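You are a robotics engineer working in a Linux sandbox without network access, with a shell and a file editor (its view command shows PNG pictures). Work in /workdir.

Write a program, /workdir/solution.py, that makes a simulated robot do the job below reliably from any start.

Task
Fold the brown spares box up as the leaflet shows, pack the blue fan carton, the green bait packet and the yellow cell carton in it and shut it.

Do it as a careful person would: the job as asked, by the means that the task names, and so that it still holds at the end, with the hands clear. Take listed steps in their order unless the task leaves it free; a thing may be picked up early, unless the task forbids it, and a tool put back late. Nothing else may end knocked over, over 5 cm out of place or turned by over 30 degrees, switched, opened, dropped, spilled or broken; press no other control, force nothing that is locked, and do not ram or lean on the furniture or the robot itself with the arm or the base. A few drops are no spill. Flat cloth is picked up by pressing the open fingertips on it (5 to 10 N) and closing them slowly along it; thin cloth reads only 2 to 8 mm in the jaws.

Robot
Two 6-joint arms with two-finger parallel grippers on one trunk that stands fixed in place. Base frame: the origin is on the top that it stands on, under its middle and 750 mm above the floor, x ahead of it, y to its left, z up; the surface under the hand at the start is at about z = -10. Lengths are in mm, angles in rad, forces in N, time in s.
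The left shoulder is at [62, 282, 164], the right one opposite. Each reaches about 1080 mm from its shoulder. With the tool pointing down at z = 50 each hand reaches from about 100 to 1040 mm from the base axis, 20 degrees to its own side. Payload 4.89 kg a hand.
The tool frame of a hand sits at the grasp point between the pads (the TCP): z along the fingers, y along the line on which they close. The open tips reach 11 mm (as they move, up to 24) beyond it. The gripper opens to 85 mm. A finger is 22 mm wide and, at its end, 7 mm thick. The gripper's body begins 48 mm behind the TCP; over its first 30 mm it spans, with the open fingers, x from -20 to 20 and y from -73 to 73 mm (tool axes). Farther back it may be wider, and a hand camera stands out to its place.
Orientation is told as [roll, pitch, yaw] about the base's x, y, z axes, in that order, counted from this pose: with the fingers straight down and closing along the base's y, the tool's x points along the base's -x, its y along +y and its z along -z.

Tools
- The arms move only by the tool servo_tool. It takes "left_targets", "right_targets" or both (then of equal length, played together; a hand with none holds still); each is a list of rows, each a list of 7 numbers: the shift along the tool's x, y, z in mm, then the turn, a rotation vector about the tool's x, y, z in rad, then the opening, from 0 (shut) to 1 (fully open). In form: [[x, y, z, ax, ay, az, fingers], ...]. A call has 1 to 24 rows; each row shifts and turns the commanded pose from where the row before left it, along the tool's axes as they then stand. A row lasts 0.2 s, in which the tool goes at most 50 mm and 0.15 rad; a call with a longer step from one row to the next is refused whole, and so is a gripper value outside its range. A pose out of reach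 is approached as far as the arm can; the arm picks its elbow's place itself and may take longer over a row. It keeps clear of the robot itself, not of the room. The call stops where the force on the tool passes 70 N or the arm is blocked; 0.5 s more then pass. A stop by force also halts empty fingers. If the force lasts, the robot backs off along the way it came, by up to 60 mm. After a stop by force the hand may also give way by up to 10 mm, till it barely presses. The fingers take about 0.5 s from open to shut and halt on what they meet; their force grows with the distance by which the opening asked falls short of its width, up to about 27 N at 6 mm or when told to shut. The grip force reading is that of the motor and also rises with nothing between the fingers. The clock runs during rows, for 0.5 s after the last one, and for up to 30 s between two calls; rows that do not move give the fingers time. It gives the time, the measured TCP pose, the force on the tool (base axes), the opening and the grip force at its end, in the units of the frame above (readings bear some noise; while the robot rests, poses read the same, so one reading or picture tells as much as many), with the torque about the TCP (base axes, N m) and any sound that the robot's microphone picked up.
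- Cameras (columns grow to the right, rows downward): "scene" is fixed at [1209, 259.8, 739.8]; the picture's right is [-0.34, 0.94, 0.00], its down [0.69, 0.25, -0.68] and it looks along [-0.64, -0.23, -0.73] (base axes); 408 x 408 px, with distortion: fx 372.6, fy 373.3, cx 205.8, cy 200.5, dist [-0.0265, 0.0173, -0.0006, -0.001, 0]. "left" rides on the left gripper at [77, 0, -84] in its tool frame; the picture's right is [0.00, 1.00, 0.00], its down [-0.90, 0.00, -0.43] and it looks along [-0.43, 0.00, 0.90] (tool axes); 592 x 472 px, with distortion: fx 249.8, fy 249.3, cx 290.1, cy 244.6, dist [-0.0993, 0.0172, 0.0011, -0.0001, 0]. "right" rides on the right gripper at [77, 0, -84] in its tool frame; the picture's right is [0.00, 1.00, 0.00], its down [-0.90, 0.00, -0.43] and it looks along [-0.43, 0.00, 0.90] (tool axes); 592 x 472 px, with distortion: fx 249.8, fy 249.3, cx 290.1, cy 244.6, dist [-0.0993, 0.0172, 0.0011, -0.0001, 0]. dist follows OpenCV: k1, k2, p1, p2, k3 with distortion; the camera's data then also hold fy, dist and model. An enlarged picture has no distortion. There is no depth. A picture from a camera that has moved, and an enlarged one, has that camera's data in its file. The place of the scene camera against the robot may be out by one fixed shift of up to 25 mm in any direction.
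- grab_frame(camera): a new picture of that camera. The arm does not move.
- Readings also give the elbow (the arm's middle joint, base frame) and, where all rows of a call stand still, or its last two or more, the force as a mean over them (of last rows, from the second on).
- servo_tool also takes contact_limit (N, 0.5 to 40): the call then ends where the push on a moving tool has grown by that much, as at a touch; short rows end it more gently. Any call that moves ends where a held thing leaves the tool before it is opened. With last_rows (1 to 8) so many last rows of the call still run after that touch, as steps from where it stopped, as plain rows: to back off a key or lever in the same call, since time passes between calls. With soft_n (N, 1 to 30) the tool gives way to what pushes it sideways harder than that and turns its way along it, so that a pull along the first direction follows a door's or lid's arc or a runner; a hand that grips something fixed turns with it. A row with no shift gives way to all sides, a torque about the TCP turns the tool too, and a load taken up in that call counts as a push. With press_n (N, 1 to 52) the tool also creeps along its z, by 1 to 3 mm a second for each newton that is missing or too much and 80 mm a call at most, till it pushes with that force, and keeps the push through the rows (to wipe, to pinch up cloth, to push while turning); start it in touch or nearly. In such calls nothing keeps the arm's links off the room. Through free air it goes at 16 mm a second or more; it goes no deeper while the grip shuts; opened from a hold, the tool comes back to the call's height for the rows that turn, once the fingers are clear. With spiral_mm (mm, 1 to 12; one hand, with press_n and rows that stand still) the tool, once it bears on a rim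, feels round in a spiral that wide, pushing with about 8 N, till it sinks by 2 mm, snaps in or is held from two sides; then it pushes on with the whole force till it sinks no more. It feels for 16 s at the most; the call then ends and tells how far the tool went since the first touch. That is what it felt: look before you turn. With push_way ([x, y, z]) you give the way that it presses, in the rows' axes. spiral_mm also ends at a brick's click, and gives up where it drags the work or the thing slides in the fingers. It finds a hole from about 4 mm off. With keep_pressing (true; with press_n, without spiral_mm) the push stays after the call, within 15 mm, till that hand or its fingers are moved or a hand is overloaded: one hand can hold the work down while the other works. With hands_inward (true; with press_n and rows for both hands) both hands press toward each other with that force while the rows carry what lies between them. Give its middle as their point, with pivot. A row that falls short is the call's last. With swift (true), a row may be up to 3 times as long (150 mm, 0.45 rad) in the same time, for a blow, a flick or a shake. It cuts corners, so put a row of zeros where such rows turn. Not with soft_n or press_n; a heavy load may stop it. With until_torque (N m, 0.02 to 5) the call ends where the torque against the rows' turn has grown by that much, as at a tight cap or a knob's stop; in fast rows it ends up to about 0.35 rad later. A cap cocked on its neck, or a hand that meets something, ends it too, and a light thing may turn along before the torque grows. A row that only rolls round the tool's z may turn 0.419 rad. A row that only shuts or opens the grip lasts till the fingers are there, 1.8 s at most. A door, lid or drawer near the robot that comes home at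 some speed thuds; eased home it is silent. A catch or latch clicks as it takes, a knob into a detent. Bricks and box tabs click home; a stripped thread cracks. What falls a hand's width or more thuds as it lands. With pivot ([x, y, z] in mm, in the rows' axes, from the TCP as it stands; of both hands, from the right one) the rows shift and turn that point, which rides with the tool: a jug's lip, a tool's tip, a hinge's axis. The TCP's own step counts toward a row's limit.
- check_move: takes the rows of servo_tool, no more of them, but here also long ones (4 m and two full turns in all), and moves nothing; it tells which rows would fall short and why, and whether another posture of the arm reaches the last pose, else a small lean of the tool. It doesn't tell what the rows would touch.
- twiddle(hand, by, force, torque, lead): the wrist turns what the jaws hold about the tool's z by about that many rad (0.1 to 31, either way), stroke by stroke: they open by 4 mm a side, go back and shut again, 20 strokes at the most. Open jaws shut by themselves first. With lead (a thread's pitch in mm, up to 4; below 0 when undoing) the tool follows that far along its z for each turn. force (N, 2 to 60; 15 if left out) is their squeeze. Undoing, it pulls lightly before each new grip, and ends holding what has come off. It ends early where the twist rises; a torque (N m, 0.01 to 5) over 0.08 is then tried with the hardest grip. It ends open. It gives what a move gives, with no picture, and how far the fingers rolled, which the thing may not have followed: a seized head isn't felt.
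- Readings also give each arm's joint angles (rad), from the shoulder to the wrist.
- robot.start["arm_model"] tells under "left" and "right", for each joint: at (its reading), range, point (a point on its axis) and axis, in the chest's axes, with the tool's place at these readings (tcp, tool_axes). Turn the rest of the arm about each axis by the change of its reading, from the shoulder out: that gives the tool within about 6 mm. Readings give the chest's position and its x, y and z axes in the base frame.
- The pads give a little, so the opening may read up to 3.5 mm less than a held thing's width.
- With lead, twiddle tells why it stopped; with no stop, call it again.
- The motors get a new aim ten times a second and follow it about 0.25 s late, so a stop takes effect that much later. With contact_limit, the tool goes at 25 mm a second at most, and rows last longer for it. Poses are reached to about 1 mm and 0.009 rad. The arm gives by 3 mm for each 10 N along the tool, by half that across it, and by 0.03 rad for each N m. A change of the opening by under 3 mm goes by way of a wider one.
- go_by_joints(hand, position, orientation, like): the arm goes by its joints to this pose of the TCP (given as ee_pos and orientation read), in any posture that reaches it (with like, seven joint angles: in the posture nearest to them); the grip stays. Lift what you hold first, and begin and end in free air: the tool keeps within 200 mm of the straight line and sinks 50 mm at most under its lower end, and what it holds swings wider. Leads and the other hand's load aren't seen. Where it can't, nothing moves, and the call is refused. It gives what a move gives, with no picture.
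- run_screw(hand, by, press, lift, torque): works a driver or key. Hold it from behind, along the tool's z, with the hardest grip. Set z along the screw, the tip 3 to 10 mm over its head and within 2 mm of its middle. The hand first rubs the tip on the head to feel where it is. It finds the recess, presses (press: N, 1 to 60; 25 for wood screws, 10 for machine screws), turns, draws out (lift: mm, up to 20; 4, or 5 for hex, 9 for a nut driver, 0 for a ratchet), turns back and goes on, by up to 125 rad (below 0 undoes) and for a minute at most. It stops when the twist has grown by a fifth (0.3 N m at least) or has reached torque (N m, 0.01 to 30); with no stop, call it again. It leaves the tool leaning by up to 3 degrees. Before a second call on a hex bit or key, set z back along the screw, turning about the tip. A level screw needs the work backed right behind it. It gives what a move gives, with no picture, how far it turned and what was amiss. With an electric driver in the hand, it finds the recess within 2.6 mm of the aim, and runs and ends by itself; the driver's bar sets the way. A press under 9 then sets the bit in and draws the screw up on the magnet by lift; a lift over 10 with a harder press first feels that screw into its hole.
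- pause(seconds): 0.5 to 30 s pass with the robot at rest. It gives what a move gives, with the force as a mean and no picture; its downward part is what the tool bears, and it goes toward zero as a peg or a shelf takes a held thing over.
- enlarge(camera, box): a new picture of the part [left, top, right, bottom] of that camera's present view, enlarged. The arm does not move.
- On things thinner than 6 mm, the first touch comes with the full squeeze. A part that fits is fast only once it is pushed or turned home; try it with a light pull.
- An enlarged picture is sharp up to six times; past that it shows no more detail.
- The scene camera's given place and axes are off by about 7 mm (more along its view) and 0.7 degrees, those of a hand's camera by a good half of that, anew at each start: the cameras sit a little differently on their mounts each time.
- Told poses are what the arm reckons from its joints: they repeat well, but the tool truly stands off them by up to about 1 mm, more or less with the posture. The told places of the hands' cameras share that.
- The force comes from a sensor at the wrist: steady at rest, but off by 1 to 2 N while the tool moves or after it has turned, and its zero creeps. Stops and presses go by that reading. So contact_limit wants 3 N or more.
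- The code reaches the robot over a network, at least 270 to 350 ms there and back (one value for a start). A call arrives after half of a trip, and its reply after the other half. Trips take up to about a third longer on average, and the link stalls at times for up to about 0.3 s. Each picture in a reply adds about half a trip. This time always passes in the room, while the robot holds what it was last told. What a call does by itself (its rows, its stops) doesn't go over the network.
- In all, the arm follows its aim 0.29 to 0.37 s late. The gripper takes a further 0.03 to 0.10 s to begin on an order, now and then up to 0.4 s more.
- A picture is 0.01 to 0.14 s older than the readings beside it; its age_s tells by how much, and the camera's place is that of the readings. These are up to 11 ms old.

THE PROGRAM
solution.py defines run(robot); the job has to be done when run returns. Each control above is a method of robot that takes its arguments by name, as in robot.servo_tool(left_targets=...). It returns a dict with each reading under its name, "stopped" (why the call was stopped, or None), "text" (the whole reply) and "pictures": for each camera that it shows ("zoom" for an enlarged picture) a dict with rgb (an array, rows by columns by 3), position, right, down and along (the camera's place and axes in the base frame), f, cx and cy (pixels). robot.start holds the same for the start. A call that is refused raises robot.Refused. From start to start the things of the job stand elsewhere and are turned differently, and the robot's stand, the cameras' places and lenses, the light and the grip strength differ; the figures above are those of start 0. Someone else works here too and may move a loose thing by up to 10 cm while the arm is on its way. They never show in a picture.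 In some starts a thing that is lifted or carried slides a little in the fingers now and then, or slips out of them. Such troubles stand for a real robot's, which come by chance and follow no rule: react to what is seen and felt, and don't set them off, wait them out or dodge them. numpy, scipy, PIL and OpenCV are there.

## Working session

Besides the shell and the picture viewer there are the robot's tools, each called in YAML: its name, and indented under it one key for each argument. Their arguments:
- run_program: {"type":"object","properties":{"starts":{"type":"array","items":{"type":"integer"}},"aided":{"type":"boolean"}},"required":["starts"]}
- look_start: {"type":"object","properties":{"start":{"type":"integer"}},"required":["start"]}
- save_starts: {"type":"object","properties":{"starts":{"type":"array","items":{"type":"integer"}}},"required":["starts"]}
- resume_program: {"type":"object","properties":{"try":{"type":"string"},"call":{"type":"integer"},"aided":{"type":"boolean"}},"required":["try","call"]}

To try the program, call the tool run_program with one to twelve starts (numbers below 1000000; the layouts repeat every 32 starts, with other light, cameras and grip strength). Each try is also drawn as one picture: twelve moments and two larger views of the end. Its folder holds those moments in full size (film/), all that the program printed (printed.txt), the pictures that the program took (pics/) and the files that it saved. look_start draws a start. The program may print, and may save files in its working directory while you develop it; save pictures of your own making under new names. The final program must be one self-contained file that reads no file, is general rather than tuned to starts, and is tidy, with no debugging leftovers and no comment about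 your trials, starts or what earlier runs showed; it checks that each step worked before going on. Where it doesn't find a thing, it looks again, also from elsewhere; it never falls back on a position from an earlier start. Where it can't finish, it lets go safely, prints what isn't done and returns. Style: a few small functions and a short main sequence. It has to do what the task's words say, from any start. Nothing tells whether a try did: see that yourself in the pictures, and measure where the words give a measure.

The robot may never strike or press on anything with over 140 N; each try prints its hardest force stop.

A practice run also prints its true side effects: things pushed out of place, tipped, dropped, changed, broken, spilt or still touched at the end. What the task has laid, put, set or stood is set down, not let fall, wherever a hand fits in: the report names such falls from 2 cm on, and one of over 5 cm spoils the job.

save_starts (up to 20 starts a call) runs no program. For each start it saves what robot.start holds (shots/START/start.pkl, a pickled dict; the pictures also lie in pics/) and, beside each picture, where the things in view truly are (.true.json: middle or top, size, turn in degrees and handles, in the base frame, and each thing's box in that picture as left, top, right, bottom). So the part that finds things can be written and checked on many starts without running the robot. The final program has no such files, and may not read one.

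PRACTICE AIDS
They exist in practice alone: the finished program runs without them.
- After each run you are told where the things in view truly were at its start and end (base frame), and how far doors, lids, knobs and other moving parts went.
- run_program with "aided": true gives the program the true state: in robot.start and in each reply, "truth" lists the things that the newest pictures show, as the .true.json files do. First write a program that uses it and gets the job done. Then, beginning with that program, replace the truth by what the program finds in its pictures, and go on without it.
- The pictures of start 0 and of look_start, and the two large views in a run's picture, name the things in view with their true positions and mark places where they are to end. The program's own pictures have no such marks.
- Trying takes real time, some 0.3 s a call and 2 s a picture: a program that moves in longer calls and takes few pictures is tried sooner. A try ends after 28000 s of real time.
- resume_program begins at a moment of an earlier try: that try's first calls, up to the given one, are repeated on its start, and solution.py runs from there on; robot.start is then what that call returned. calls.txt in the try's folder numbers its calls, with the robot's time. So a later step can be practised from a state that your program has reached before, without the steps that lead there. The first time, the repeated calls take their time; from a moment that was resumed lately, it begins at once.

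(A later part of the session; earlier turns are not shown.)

View /workdir/view/s.png

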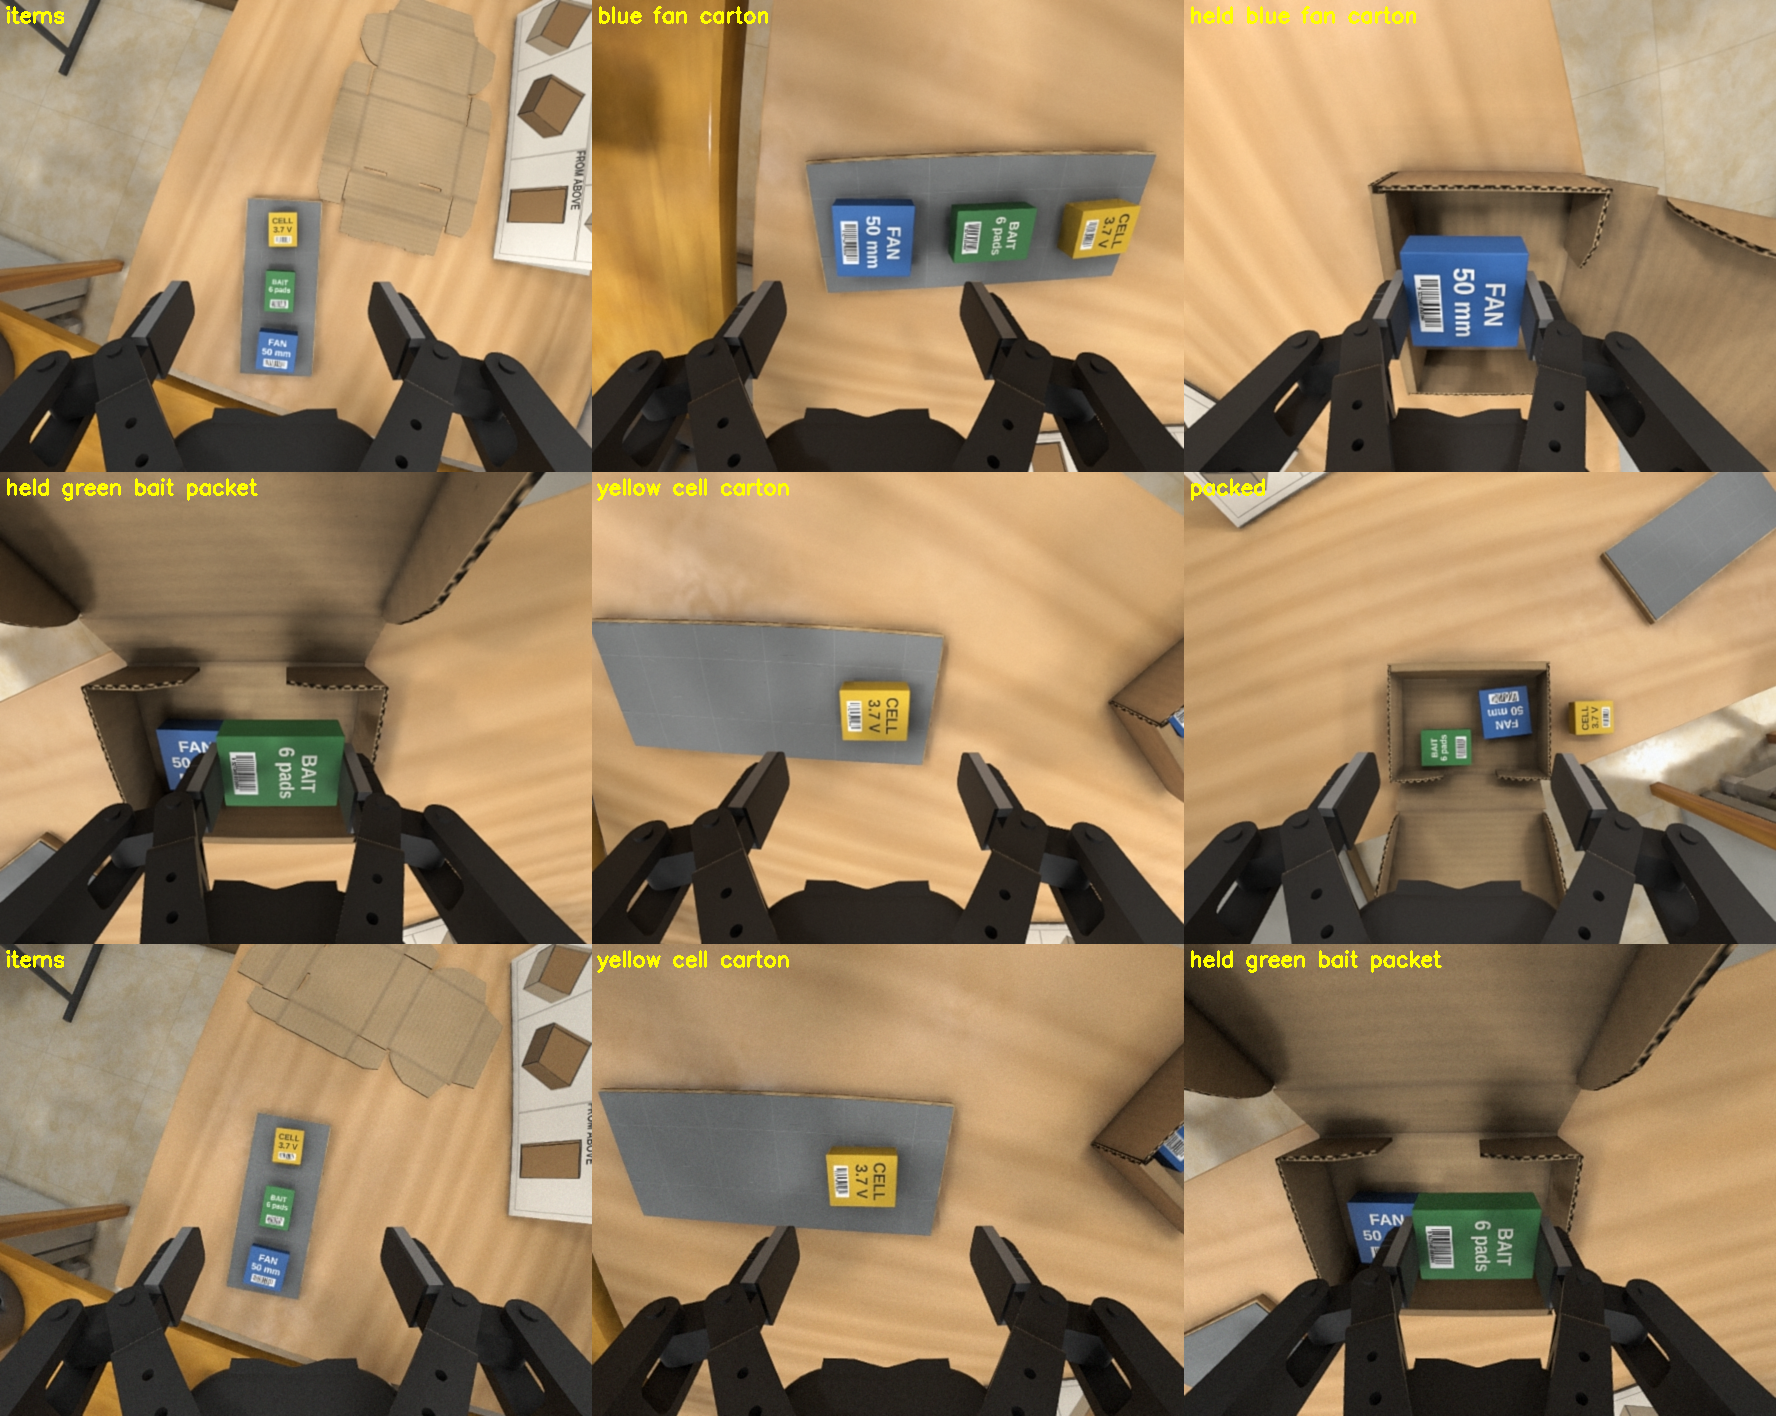

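```bash
cd /workdir && cat mk.sh && cat src/a_rig.py && cat src/z_dbg.py
```

```text
#!/bin/sh
cd /workdir && cat src/a_rig.py src/z_dbg.py src/e1.py src/${1:-run}.py > solution.py && python -m py_compile solution.py && echo built
import re
from contextlib import contextmanager
from functools import cached_property

import cv2
import numpy as np
from scipy.ndimage import gaussian_filter, map_coordinates
from scipy.optimize import least_squares
from scipy.spatial.transform import Rotation

TABLE = -10.0
DOWN = np.diag([-1.0, 1.0, -1.0])
ARM_FOOT = {'left': (60, 420), 'right': (60, -420)}
LEAST_SPIN = {'left': -15, 'right': 15}
FIELDS = ('x', 'y', 'z', 'spin', 'lean_x', 'lean_y', 'gap')
to = dict


class Unfinished(Exception):
    """A step failed and could not be put right."""


def sin(degrees):
    return np.sin(np.radians(degrees))


def cos(degrees):
    return np.cos(np.radians(degrees))


def wrap(degrees, period=360):
    return (degrees + period / 2) % period - period / 2


def turned(points, degrees):
    return np.asarray(points, float) @ [[cos(degrees), sin(degrees)], [-sin(degrees), cos(degrees)]]


def placed(points, place):
    """Points of a frame that lies at place = (x, y, yaw), in the base frame."""
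    return turned(points, place[2]) + place[:2]


def tip_length(gap):
    """How far the fingertips reach beyond the TCP."""
    return np.sqrt(57.5 ** 2 - (gap / 2 - 5.7) ** 2) - 33.4


def tool_frame(pose):
    lean = Rotation.from_rotvec([-pose[5], pose[4], 0], degrees=True)
    axes = (lean * Rotation.from_euler('z', pose[3] - 180, degrees=True)).as_matrix() @ DOWN
    return pose[:3] + [0, 0, TABLE] - tip_length(pose[6]) * axes[:, 2], axes


def servo_row(start, end):
    (here, axes), (there, new_axes) = tool_frame(start), tool_frame(end)
    turn = Rotation.from_matrix(axes.T @ new_axes).as_rotvec()
    return np.r_[(there - here) @ axes, turn, np.clip(end[6] / 85, 0, 1)].round(7).tolist()


class Rig:
    """Moves the hands through waypoints given in the frame that lies at self.place.

    A pose holds FIELDS: the point between the fingertips (z above the table), the azimuth of the
    hand's camera, the degrees by which the wrist leans toward x and y, and the opening in mm.
    """

    def __init__(self, robot):
        self.robot, self.state, self.place = robot, robot.start, np.zeros(3)
        self.aim = {hand: self.measured(hand) for hand in ARM_FOOT}

    @contextmanager
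    def frame(self, x, y, yaw):
        """Within this block waypoints are given in a frame set in the present one."""
        outer = self.place
        self.place = np.r_[placed((x, y), outer), outer[2] + yaw]
        try:
            yield
        finally:
            self.place = outer

    def measured(self, hand):
        turn = Rotation.from_euler('xyz', self.state[hand + '_orientation'])
        up, gap = turn.apply([0, 0, 1]), min(self.state[hand + '_opening'], 85)
        lean = np.degrees(up[:2]) / np.sinc(np.arccos(min(up[2], 1)) / np.pi)
        spin = (Rotation.from_rotvec([lean[1], -lean[0], 0], degrees=True) * turn).as_rotvec(degrees=True)[2]
        tip = self.state[hand + '_ee_pos'] - tip_length(gap) * up - [0, 0, TABLE]
        return np.r_[tip, (spin + 180 - LEAST_SPIN[hand]) % 360 + LEAST_SPIN[hand], lean, gap]

    def local(self, pose):
        yaw = self.place[2]
        values = np.r_[turned(pose[:2] - self.place[:2], -yaw), pose[2], pose[3] - yaw, turned(pose[4:6], -yaw), pose[6]]
        return dict(zip(FIELDS, values))

    def pose(self, hand):
        return self.local(self.measured(hand))

    def force(self, hand):
        force = self.state[hand + '_wrist_force']
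        return np.r_[turned(force[:2], -self.place[2]), force[2]]

    def changed(self, hand, pose, change):
        p = np.array(list({**self.local(pose), **change}.values()), float)
        spin = (p[3] + self.place[2] - LEAST_SPIN[hand]) % 360 + LEAST_SPIN[hand]
        return np.r_[placed(p[:2], self.place), p[2], spin, turned(p[4:6], self.place[2]), p[6]]

    def move(self, hand, *waypoints, **options):
        return self.move_hands({hand: waypoints}, **options)

    def move_hands(self, ways, step=30, rest=0):
        """Each waypoint names the fields that change. Tells whether the move ran to its end."""
        paths = {hand: [self.aim[hand]] for hand in ways}
        for changes in zip(*ways.values()):
            ends = {hand: self.changed(hand, paths[hand][-1], change) for hand, change in zip(ways, changes)}
            spans = [ends[hand] - paths[hand][-1] for hand in ways]
            rows = 1 + int(max(max(np.linalg.norm(s[:3]) / step, np.linalg.norm(s[3:6]) / 8) for s in spans))
            for hand, path in paths.items():
                path.extend(np.linspace(path[-1], ends[hand], rows + 1)[1:])
        for path in paths.values():
            path.extend([path[-1]] * rest)
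        whole = self.play(paths)
        for hand in ways:
            self.settle(hand)
        return whole

    def settle(self, hand):
        """Rows are relative, so in free air the reckoned aim is drawn toward the readings."""
        if self.aim[hand][2] > 65 and np.linalg.norm(self.force(hand)) < 6:
            self.aim[hand][:6] += wrap(self.measured(hand) - self.aim[hand])[:6] / 2

    def play(self, paths):
        """Card that slides off open fingers counts as a lost load and ends a call; the move is then taken up again."""
        while max(map(len, paths.values())) > 1:
            rows = {hand + '_targets': list(map(servo_row, path, path[1:25])) for hand, path in paths.items()}
            self.state = self.robot.servo_tool(**rows)
            lost = re.search(r'row (\d+).*left the tool', self.state['text'])
            if not lost and (self.state['stopped'] or 'out of reach' in self.state['text']):
                for hand in self.aim if self.state['stopped'] else paths:
                    self.aim[hand] = np.r_[self.measured(hand)[:6], self.aim[hand][6]]
                return False
            done = int(lost[1]) if lost else max(map(len, rows.values()))
            paths = {hand: path[done:] for hand, path in paths.items()}
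            self.aim.update({hand: path[0] for hand, path in paths.items()})
            if lost:
                length = max(map(len, paths.values()))
                paths = {hand: [*np.linspace(np.r_[self.measured(hand)[:6], aim[6]], aim, 5), *paths.get(hand, [aim] * length)]
                         for hand, aim in self.aim.items()}
        return True




import pickle
np.set_printoptions(suppress=True,precision=1,linewidth=200)
LOG=open('log.txt','w'); SHOTS=[]
def log(*a): print(*a,file=LOG,flush=True)
class Spy:
    def __init__(s,robot): s.r=robot; s.start=robot.start; s.Refused=robot.Refused; s.T={}; s.t=robot.start.get('time',0); s.n=0; s.take(robot.start)
    def take(s,r):
        s.t=r.get('time',s.t)
        for t in r.get('truth') or []: s.T[t['name'].replace('brown spares box','').strip()]=dict(t,time=s.t)
    def __getattr__(s,n):
        def f(**kw):
            r=getattr(s.r,n)(**kw); s.n+=1; s.take(r)
            if n in('servo_tool','pause'):
                odd=[l[:150] for l in r['text'].split('\n') if not l.startswith(('time','left_','right_','chest','left joints','right joints','stops so'))]
                if odd: log('  !',s.n,odd)
                if STRICT and 'contact_limit' not in kw and 'left the tool' not in r['text'] and (r['stopped'] or 'out of reach' in r['text']): raise Unfinished('stop '+str(odd))
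            return r
        return f
def short(n): return ''.join(w[0] for w in n.split())
def show(g,tag,h,names=''):
    T=g.robot.T; p=g.pose(h); A={short(n):t for n,t in T.items() if 'now' in t}
    a=' '.join(f"{n}={A[n]['now']:.0f}"+('' if A[n]['time']==g.robot.t else '?') for n in (sorted(A) if names=='all' else names.split()) if n in A)
    b=T.get('')
    log(f"{g.robot.n} {tag} {h[0]}({p['x']:.1f} {p['y']:.1f} {p['z']:.1f}) g{p['gap']:.0f} F({' '.join('%.0f'%f for f in g.force(h))})",a,*(('|',*map(int,b['centre']),int(b['yaw']),b['tilt']) if b else ()))
def shot(rig,tag,hand='left'):
    p=rig.robot.grab_frame(camera=hand)['pictures'][hand]
    SHOTS.append((tag,dict(p,hand=hand),dict(rig.robot.T),rig.robot.t))
    return p


def true_place(g,name=''):
    b=g.robot.T[name]; return np.array([*b['centre'][:2],b['yaw']])
STRICT=True
def run(robot):
    rig = Rig(Spy(robot))
    try: main(rig)
    except Unfinished as e: print('UNFINISHED', rig.robot.n, e); log('UNFINISHED', e)
    finally:
        show(rig,'END','left','all'); pickle.dump(SHOTS,open('shots.pkl','wb'))
def rehold(rig, hand):
    a=rig.aim[hand]; out=a[:2]-ARM_FOOT[hand]; a[:2]-=.2*24*out/np.linalg.norm(out); a[2]-=23.3; a[6]=0
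def resync(rig):
    rig.robot.pause(seconds=.5)
    for h in rig.aim:
        if np.linalg.norm(rig.state[h+'_wrist_force'])<5: rig.aim[h][:6]=rig.measured(h)[:6]
```

```bash
cd /workdir && cat src/e1.py && cat src/run_full.py
```

```text
ITEMS = {'blue fan carton': (54, 54, 18), 'green bait packet': (40, 56, 17), 'yellow cell carton': (38, 46, 20)}
WORK_YAW = -20
CORNERS = [(s * x, y) for s in (1, -1) for x, y in ((76, -158), (125, -115), (125, 109), (114, 199), (60, 256))]


def in_room(rig, hand, *waypoints):
    keep, rig.place = rig.place, np.zeros(3)
    rig.move(hand, *waypoints)
    rig.place = keep


def park_right(rig):
    in_room(rig, 'right', to(z=max(200, rig.aim['right'][2])), to(x=480, y=-100, z=340, spin=180, lean_x=0, lean_y=0))


def hover(rig, hand, x, y, z, azimuth, tilt=25):
    """Brings the open hand over a point of the table; at a tilt of 25 its camera looks straight down."""
    lean_x, lean_y = turned((-tilt, 0), azimuth)
    high = max(rig.aim[hand][2], z)
    in_room(rig, hand, to(z=high), to(x=x, y=y, spin=azimuth, lean_x=lean_x, lean_y=lean_y, gap=85), to(z=z))


def look(rig, tag, hand='left', y=0):
    azimuth = WORK_YAW + (270 if hand == 'left' else 90)
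    hover(rig, hand, *placed((0, y), rig.place) - turned((85, 0), azimuth), 180, azimuth)
    shot(rig, tag, hand)
    rig.place = true_place(rig); show(rig, 'LOOK ' + tag, hand, 'all' if tag not in('flat',) else '')


def berth(yaw, limit):
    out = (yaw - WORK_YAW) % 180 + WORK_YAW
    x = np.clip(limit - turned(CORNERS, yaw)[:, 0].min(), 730, min(785 + out, 840))
    return np.array([x, 65 + 69 * abs(cos(yaw)), yaw])


def press(rig, hand, depth):
    """Bears on the card under the shut fingers; the arm yields outward, so the aim is drawn in."""
    pose = rig.local(rig.aim[hand])
    out = turned(rig.aim[hand][:2] - ARM_FOOT[hand], -rig.place[2])
    x, y = (pose['x'], pose['y']) - 0.2 * depth * out / np.linalg.norm(out)
    touch = 3 + 11 * sin(np.hypot(pose['lean_x'], pose['lean_y']))
    rig.move(hand, to(z=touch + 8))
    rig.move(hand, to(z=touch), to(x=x, y=y, z=touch - depth), step=4, rest=1)


def drag(rig, goal):
    dx, dy = (goal - rig.place)[:2] / 0.85
    with rig.frame(0, 20, -rig.place[2]):
        rig.move('left', to(x=0, y=0, z=80, spin=0, lean_x=-10, lean_y=0, gap=0))
        press(rig, 'left', 8)
        rig.move('left', to(x=0.6 * max(dx, 0), y=0.3 * dy), to(x=dx, y=dy), step=10, rest=1)
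        show(rig, 'dragged', 'left')


def hold(rig, hand, x, y, azimuth, lean=25):
    rig.move(hand, to(x=x, y=y, z=110, spin=azimuth, lean_x=lean * cos(azimuth), lean_y=lean * sin(azimuth), gap=0))
    press(rig, hand, 24)
    show(rig, 'hold', hand)


def lift_edge(rig, hand, length, spin, n='', rise=1, bite=5.5, top=45):
    """In a frame with its y on the crease and its x along the panel: catches the free edge and swings it up."""
    rig.move(hand, to(x=length + 20, y=0, z=75, spin=spin, lean_x=0, lean_y=0, gap=0), to(z=8))
    rig.move(hand, to(z=-2), to(x=length + 11 - 3.5, z=-4), step=3, rest=1); show(rig, 'edge', hand, n)
    z = -1
    crease = rig.pose(hand)['x'] - length
    reach = length - bite
    arc = lambda a: to(x=crease + reach * cos(a), z=z + rise * reach * sin(a))
    rig.move(hand, *[arc(a) for a in np.arange(-170 / length, top, 150 / length)]); show(rig, 'top', hand, n)
    return crease


def fold_side(rig, s, y=10):
    n = 'ls' if s < 0 else 'rs'
    with rig.frame(s * 81.5, y, 90 - 90 * s):
        c = lift_edge(rig, 'left', 45, min((0, 180), key=lambda a: abs(wrap(a + rig.place[2] - 110))), n)
        rig.move('left', *[to(x=c + u, z=z) for u, z in ((22, 36), (0, 36), (-14, 35), (-27, 29), (-35, 17))], step=5)
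        rig.robot.pause(seconds=8); show(rig, 'over', 'left', n)
        rig.move('left', to(x=c - 10, z=40), to(x=c + 10, z=44), to(z=80), step=8); show(rig, 'rel', 'left', n)


def carry(rig, s, places):
    spin = min((90, 270), key=lambda a: abs(wrap(a + (places[0][2] + places[-1][2]) / 2 - 165)))
    grip = to(x=s * 81.5, y=0, z=14, spin=spin, lean_x=0, lean_y=0, gap=0)
    rig.move('left', to(grip, z=110, gap=45), to(z=14))
    rig.move('left', to(grip, gap=24), to(gap=12), grip, rest=3); show(rig, 'grip', 'left', 'ls rs')
    for rig.place in places:
        rig.move('left', grip, step=15)
    show(rig, 'carry', 'left', 'ls rs')
    rig.move('left', to(gap=12), to(gap=24), to(gap=45), rest=3)
    rig.move('left', to(z=110))


def fold_ear(rig, hand, s, e, angle=140, lean=(-12, 4)):
    n = 'lr'[s > 0] + 'fb'[e > 0] + 'e'
    def finger(a, r=36):
        """Beside the ear when that is turned in by a."""
        off = 1.5 + 11 * abs(sin(a)) + 9 * abs(cos(a))
        return to(x=s * (82 - r * sin(a) + off * cos(a)), y=e * (58.3 + r * cos(a) + off * sin(a)))
    rig.move(hand, to(x=s * 124, y=e * 48, z=70, spin=90 * e, lean_x=lean[0] * s, lean_y=lean[1] * e, gap=0), to(z=7 + lean[1] / 5))
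    rig.move(hand, *[finger(a) for a in np.linspace(-20, angle, 9)], step=8)
    rig.robot.pause(seconds=4); show(rig, 'ear', hand, n + ' ls rs')
    rig.move(hand, *[finger(a) for a in np.linspace(angle, 50, 5)], to(z=70), step=15); show(rig, 'rel', hand, n + ' ls rs')


def front(rig):
    N='fw wt iw ls rs lfe rfe'
    with rig.frame(0, -61.6, -90):
        c = lift_edge(rig, 'right', 93.4, 0, 'fw wt iw', rise=.88, top=40)
        rig.move('right', to(x=c + 88, z=28), to(x=c + 98, z=13), to(z=2), step=6); show(rig, 'back', 'right', N)
        rig.robot.grab_frame(camera='right')
        for u, z in ((90, 2), (85, 14), (78, 26), (68, 34), (57, 39), (45, 42), (30, 53), (15, 59), (0, 62), (-15, 61), (-26, 57), (-31, 50), (-31, 43)):
            rig.move('right', to(x=c + u, z=z), step=4); show(rig, '', 'right', N)
    for w in (to(spin=180), jaws(-56,-38,43), jaws(-84,-37,43), jaws(-84,-37,43,14), jaws(-63,-30,43,16), jaws(-63,-30,34,10), jaws(-63,-31,26,4), jaws(-63,-36,20)):
        rig.move('right', w, step=3); show(rig, '', 'right', N)
    N='fw wt iw'
    for _ in range(4):
        rig.move('right', jaws(-63,-41,15), jaws(-63,-45,16), jaws(-63,-49,17), to(y=-58.3, z=18, gap=0), to(z=22), step=1.5, rest=5); show(rig, 'pinch', 'right', N)
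        gap = rig.pose('right')['gap']
        rig.move('right', to(gap=14), to(gap=24), to(gap=30), rest=3); show(rig, 'open', 'right', N)
        if gap < 11.5: break
    rig.move('right', to(z=60))
    rig.move('right', to(z=58, gap=0), rest=3)
    for z in (44, 40, 36):
        rig.move('right', to(y=-58.3 - .2 * (48 - z), z=z), step=3, rest=1); show(rig, 'seat', 'right', N)
    rig.robot.pause(seconds=4)
    rig.move('right', to(y=-58.3, z=50), to(z=70), step=6); show(rig, 'seated', 'right', N)


def fold_flap(rig):
    n='lf'
    with rig.frame(0, 219.8, 90):
        c = lift_edge(rig, 'left', 36.2, 0, n, bite=6.5)
        rig.move('left', *[to(x=c + u, z=z) for u, z in ((18, 27), (0, 27), (-6, 27))], step=5, rest=4)
        show(rig, 'over', 'left', n)
        rig.move('left', to(x=c + 35, z=20), to(x=c + 50, z=80), step=8); show(rig, 'rel', 'left', n)


def fold_wing(rig, s):
    n = 'lr'[s > 0] + 'lw'
    with rig.frame(77 * s, 178, 90 - 90 * s):
        c = lift_edge(rig, 'left', 37, min((0, 180), key=lambda a: abs(wrap(a + rig.place[2] - 110))), n, bite=6.5)
        rig.move('left', *[to(x=c + u, z=z) for u, z in ((18, 29), (0, 29), (-12, 28), (-24, 22), (-32, 14), (-36, 12))], step=5)
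        rig.robot.pause(seconds=8); show(rig, 'over', 'left', n)
        rig.move('left', to(x=c - 10, z=32), to(x=c + 10, z=36), to(z=80), step=8); show(rig, 'rel', 'left', n)


FRONT_GRIP = to(x=0, y=-58.3, z=19, spin=180, lean_x=0, lean_y=0, gap=0)


def pinch_front(rig):
    rig.move('right', to(FRONT_GRIP, z=80, gap=35), to(z=19))
    rig.move('right', to(gap=24), to(gap=14), to(gap=0), rest=3); show(rig, 'grip', 'right', 'fw wt iw')


def carry_tray(rig, place):
    rig.place = np.array(place, float)
    rig.move('right', FRONT_GRIP, step=15); show(rig, 'carry', 'right', 'fw wt iw')


def let_go(rig, hand):
    rig.move(hand, to(gap=14), to(gap=24), to(gap=35), rest=3)
    rig.move(hand, to(z=110))


def raise_back(rig):
    N='bw l lf llw rlw lbe rbe ls'
    def corner(u, z, lean=45): return to(x=u + 11 * cos(lean), z=z - 11 * sin(lean), lean_x=lean)
    with rig.frame(0, 61.6, 90):
        rig.move('left', to(corner(205, 70), y=0, spin=0, lean_y=0, gap=0), corner(195, -22), corner(150, -22))
        for a in (0, 15, 30, 45, 60, 75, 90, 100):
            rig.move('left', corner(143 * cos(a), 143 * sin(a)), step=10)
            if rig.force('left')[0] > 15: raise Unfinished('back wall')
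        rig.robot.pause(seconds=8); show(rig, a, 'left', N)
        rig.move('left', *[corner(143 * cos(a), 143 * sin(a)) for a in (80, 60, 40)], corner(200, 80), to(z=200), step=15); show(rig, 'rel', 'left', N)


def pack(rig, name, x, y, spin, side):
    """side: which of the item's sizes lies between the jaws."""
    width = ITEMS[name][side]
    tray = rig.place
    rig.place = true_place(rig, name)
    turn = min((90 - 90 * side, 270 - 90 * side), key=lambda a: abs(wrap(a + rig.place[2] - 130)))
    hover(rig, 'left', *rig.place[:2], 90, turn + rig.place[2], 0); shot(rig, name)
    rig.place = true_place(rig, name)
    rig.move('left', to(x=0, y=0, z=70, spin=turn, lean_x=0, lean_y=0, gap=width + 14), to(z=18))
    rig.move('left', to(gap=width - 10), rest=3); show(rig, 'item', 'left')
    rig.move('left', to(z=62))
    rig.place = tray
    rig.move('left', to(x=-140, y=0, spin=spin), to(x=x, y=y)); shot(rig, 'held ' + name)
    rig.move('left', to(z=20))
    rig.move('left', to(z=8.5), step=4); show(rig, 'down', 'left')
    rig.move('left', to(gap=width + 5), rest=3); show(rig, 'open', 'left')
    rig.move('left', to(z=70), step=15)


def shut(rig):
    N='bw l lf llw rlw lbe rbe fw wt'
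    def lower(u, z, lean): return to(y=61.6 + u - 42.5 * cos(lean), z=z + 42.5 * sin(lean), lean_y=lean)
    def upper(u, z, lean=55): return lower(u + 85 * cos(lean), z - 85 * sin(lean), lean)
    rig.move('left', to(upper(190, 220), x=0, spin=180, lean_x=0, gap=85), upper(190, 90))
    rig.move('right', to(x=0, y=-65, z=110, spin=270, lean_x=0, lean_y=-27, gap=0), to(z=53))
    rig.move('right', to(z=45), to(y=-67, z=36), step=4, rest=1); show(rig, 'top', 'right', 'ls fw wt iw')
    shot(rig, 'shutting'); rig.robot.grab_frame(camera='right')
    for w in (upper(105, 85), upper(65, 110), upper(25, 120), upper(-15, 118), lower(-1, 36, 55), lower(0, 28, 50), lower(1, 24, 46)):
        rig.move('left', w, step=10); show(rig, '', 'left', N)
    rig.robot.pause(seconds=8)
    rig.move('right', to(z=50), step=4)
    rig.move('right', to(y=-100, z=60), to(y=-95, z=80, lean_y=-5)); show(rig, 'free', 'left', N)
    for w in (to(y=-79, z=79), to(y=-73, z=68), to(y=-67, z=57), to(y=-62, z=50), to(z=43)):
        rig.move('right', w, step=4); show(rig, 'tuck', 'right', N)
    for w in ((1, 18, 40), (1, 16, 35), (1, 16, 31), (1, 16, 27), (1, 16, 24)):
        rig.move('left', lower(*w), step=4); show(rig, w, 'left', N); show(rig, 'tuck', 'right')
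    rig.move('right', to(z=56), to(y=-52), to(z=42), step=4); show(rig, 'press', 'right', N)
    rig.robot.pause(seconds=8)
    rig.move('left', lower(10, 22, 25), step=3); show(rig, 'rel', 'left', N)
    rig.move('left', lower(60, 70, 45), step=10); show(rig, 'rel', 'left', N)
    rig.move('right', to(z=56), step=4); show(rig, 'rel', 'right', N)


def park(rig, hand):
    if hand == 'left':
        hover(rig, hand, 560, 400, 250, 180, 0)
    else:
        in_room(rig, hand, to(z=max(rig.aim[hand][2], 170)), to(x=560, z=340))
        hover(rig, hand, 380, -400, 340, 180, 0)


def survey(rig, hand):
    for z, azimuth, tilt in ((270, 60, 25), (150, 180, 0), (180, 290, 25)):
        hover(rig, hand, 720, 30, z, azimuth, tilt); shot(rig, 'survey', hand)
    rig.place = true_place(rig)


def jaws(outer, inner, z, lean=0):
    gap = (inner - outer) / cos(lean)
    return to(y=(outer + inner) / 2, z=z - gap / 2 * sin(lean), lean_y=-lean, gap=gap)




def main(rig):
    park(rig, 'right')
    hover(rig, 'left', 400, 0, 250, 20); shot(rig, 'items')
    limit = max(true_place(rig, name)[0] for name in ITEMS) + 70
    survey(rig, 'left')
    for _ in range(3):
        if np.linalg.norm((berth(rig.place[2], limit) - rig.place)[:2]) > 15:
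            drag(rig, berth(rig.place[2], limit)); look(rig, 'flat')
    park(rig, 'left')
    survey(rig, 'right')
    in_room(rig, 'right', to(x=600, y=-40, z=200, spin=230))
    out = (rig.place[2] - WORK_YAW) % 180 + WORK_YAW
    s = round(cos(out - rig.place[2]))
    az = (250 if out < 40 else max(215, out + 100)) - rig.place[2]
    hold(rig, 'right', 42 * cos(az), 42 * sin(az), az)
    look(rig, 'held')
    fold_side(rig, s, -10 * sin(az))
    look(rig, 'side1')
    park_right(rig)
    look(rig, 'side1')
    carry(rig, s, [berth(WORK_YAW + a, limit) for a in np.linspace(wrap(rig.place[2] - WORK_YAW), 0, 7)])
    look(rig, 'side1')
    hold(rig, 'right', 0, -42, 270)
    fold_side(rig, -s)
    look(rig, 'side2')
    for s in (1, -1): fold_ear(rig, 'left', s, 1, 110, (0, 22))
    look(rig, 'backears')
    rig.move('right', to(z=110), to(y=-120, z=130, lean_y=0))
    hold(rig, 'left', 0, 32, 90, 30)
    look(rig, 'lhold', 'right')
    for s in (1, -1): fold_ear(rig, 'right', s, -1)
    look(rig, 'frontears', 'right')
    front(rig)
    look(rig, 'front', 'right')
    rig.move('left', to(z=110), to(y=130))
    look(rig, 'tray', 'right')
    pinch_front(rig)
    for s in (1, -1): fold_ear(rig, 'left', s, 1, 158, (0, 22))
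    look(rig, 'tray2')
    carry_tray(rig, (730, 20, WORK_YAW))
    let_go(rig, 'right')
    look(rig, 'tray2', y=175)
    hold(rig, 'right', 0, 135, 270, 30)
    look(rig, 'lidheld', y=175)
    for s in (1, -1): fold_wing(rig, s)
    look(rig, 'wings', y=175)
    fold_flap(rig)
    look(rig, 'flap', y=175)
    rig.move('right', to(z=110))
    pinch_front(rig)
    carry_tray(rig, (730, 130, WORK_YAW))
    look(rig, 'flap')
    raise_back(rig)
    let_go(rig, 'right'); park(rig, 'right')
    look(rig, 'back', y=-70)
    finish(rig)


def finish(rig):
    hover(rig, 'left', 400, 0, 250, 20); shot(rig, 'items')
    for name, spot in zip(ITEMS, ((-35, -15, 180, 1), (27, 26, 90, 1), (33, -20, 90, 1))):
        pack(rig, name, *spot)
        look(rig, 'packed', y=-70)
    for name in ITEMS:
        p = true_place(rig, name); log(name, turned(p[:2] - rig.place[:2], -rig.place[2]), p[2] - rig.place[2], rig.robot.T[name]['foot_top_z'])
    shut(rig)
    look(rig, 'shut', 'right', -40)
    rig.robot.pause(seconds=30)
```

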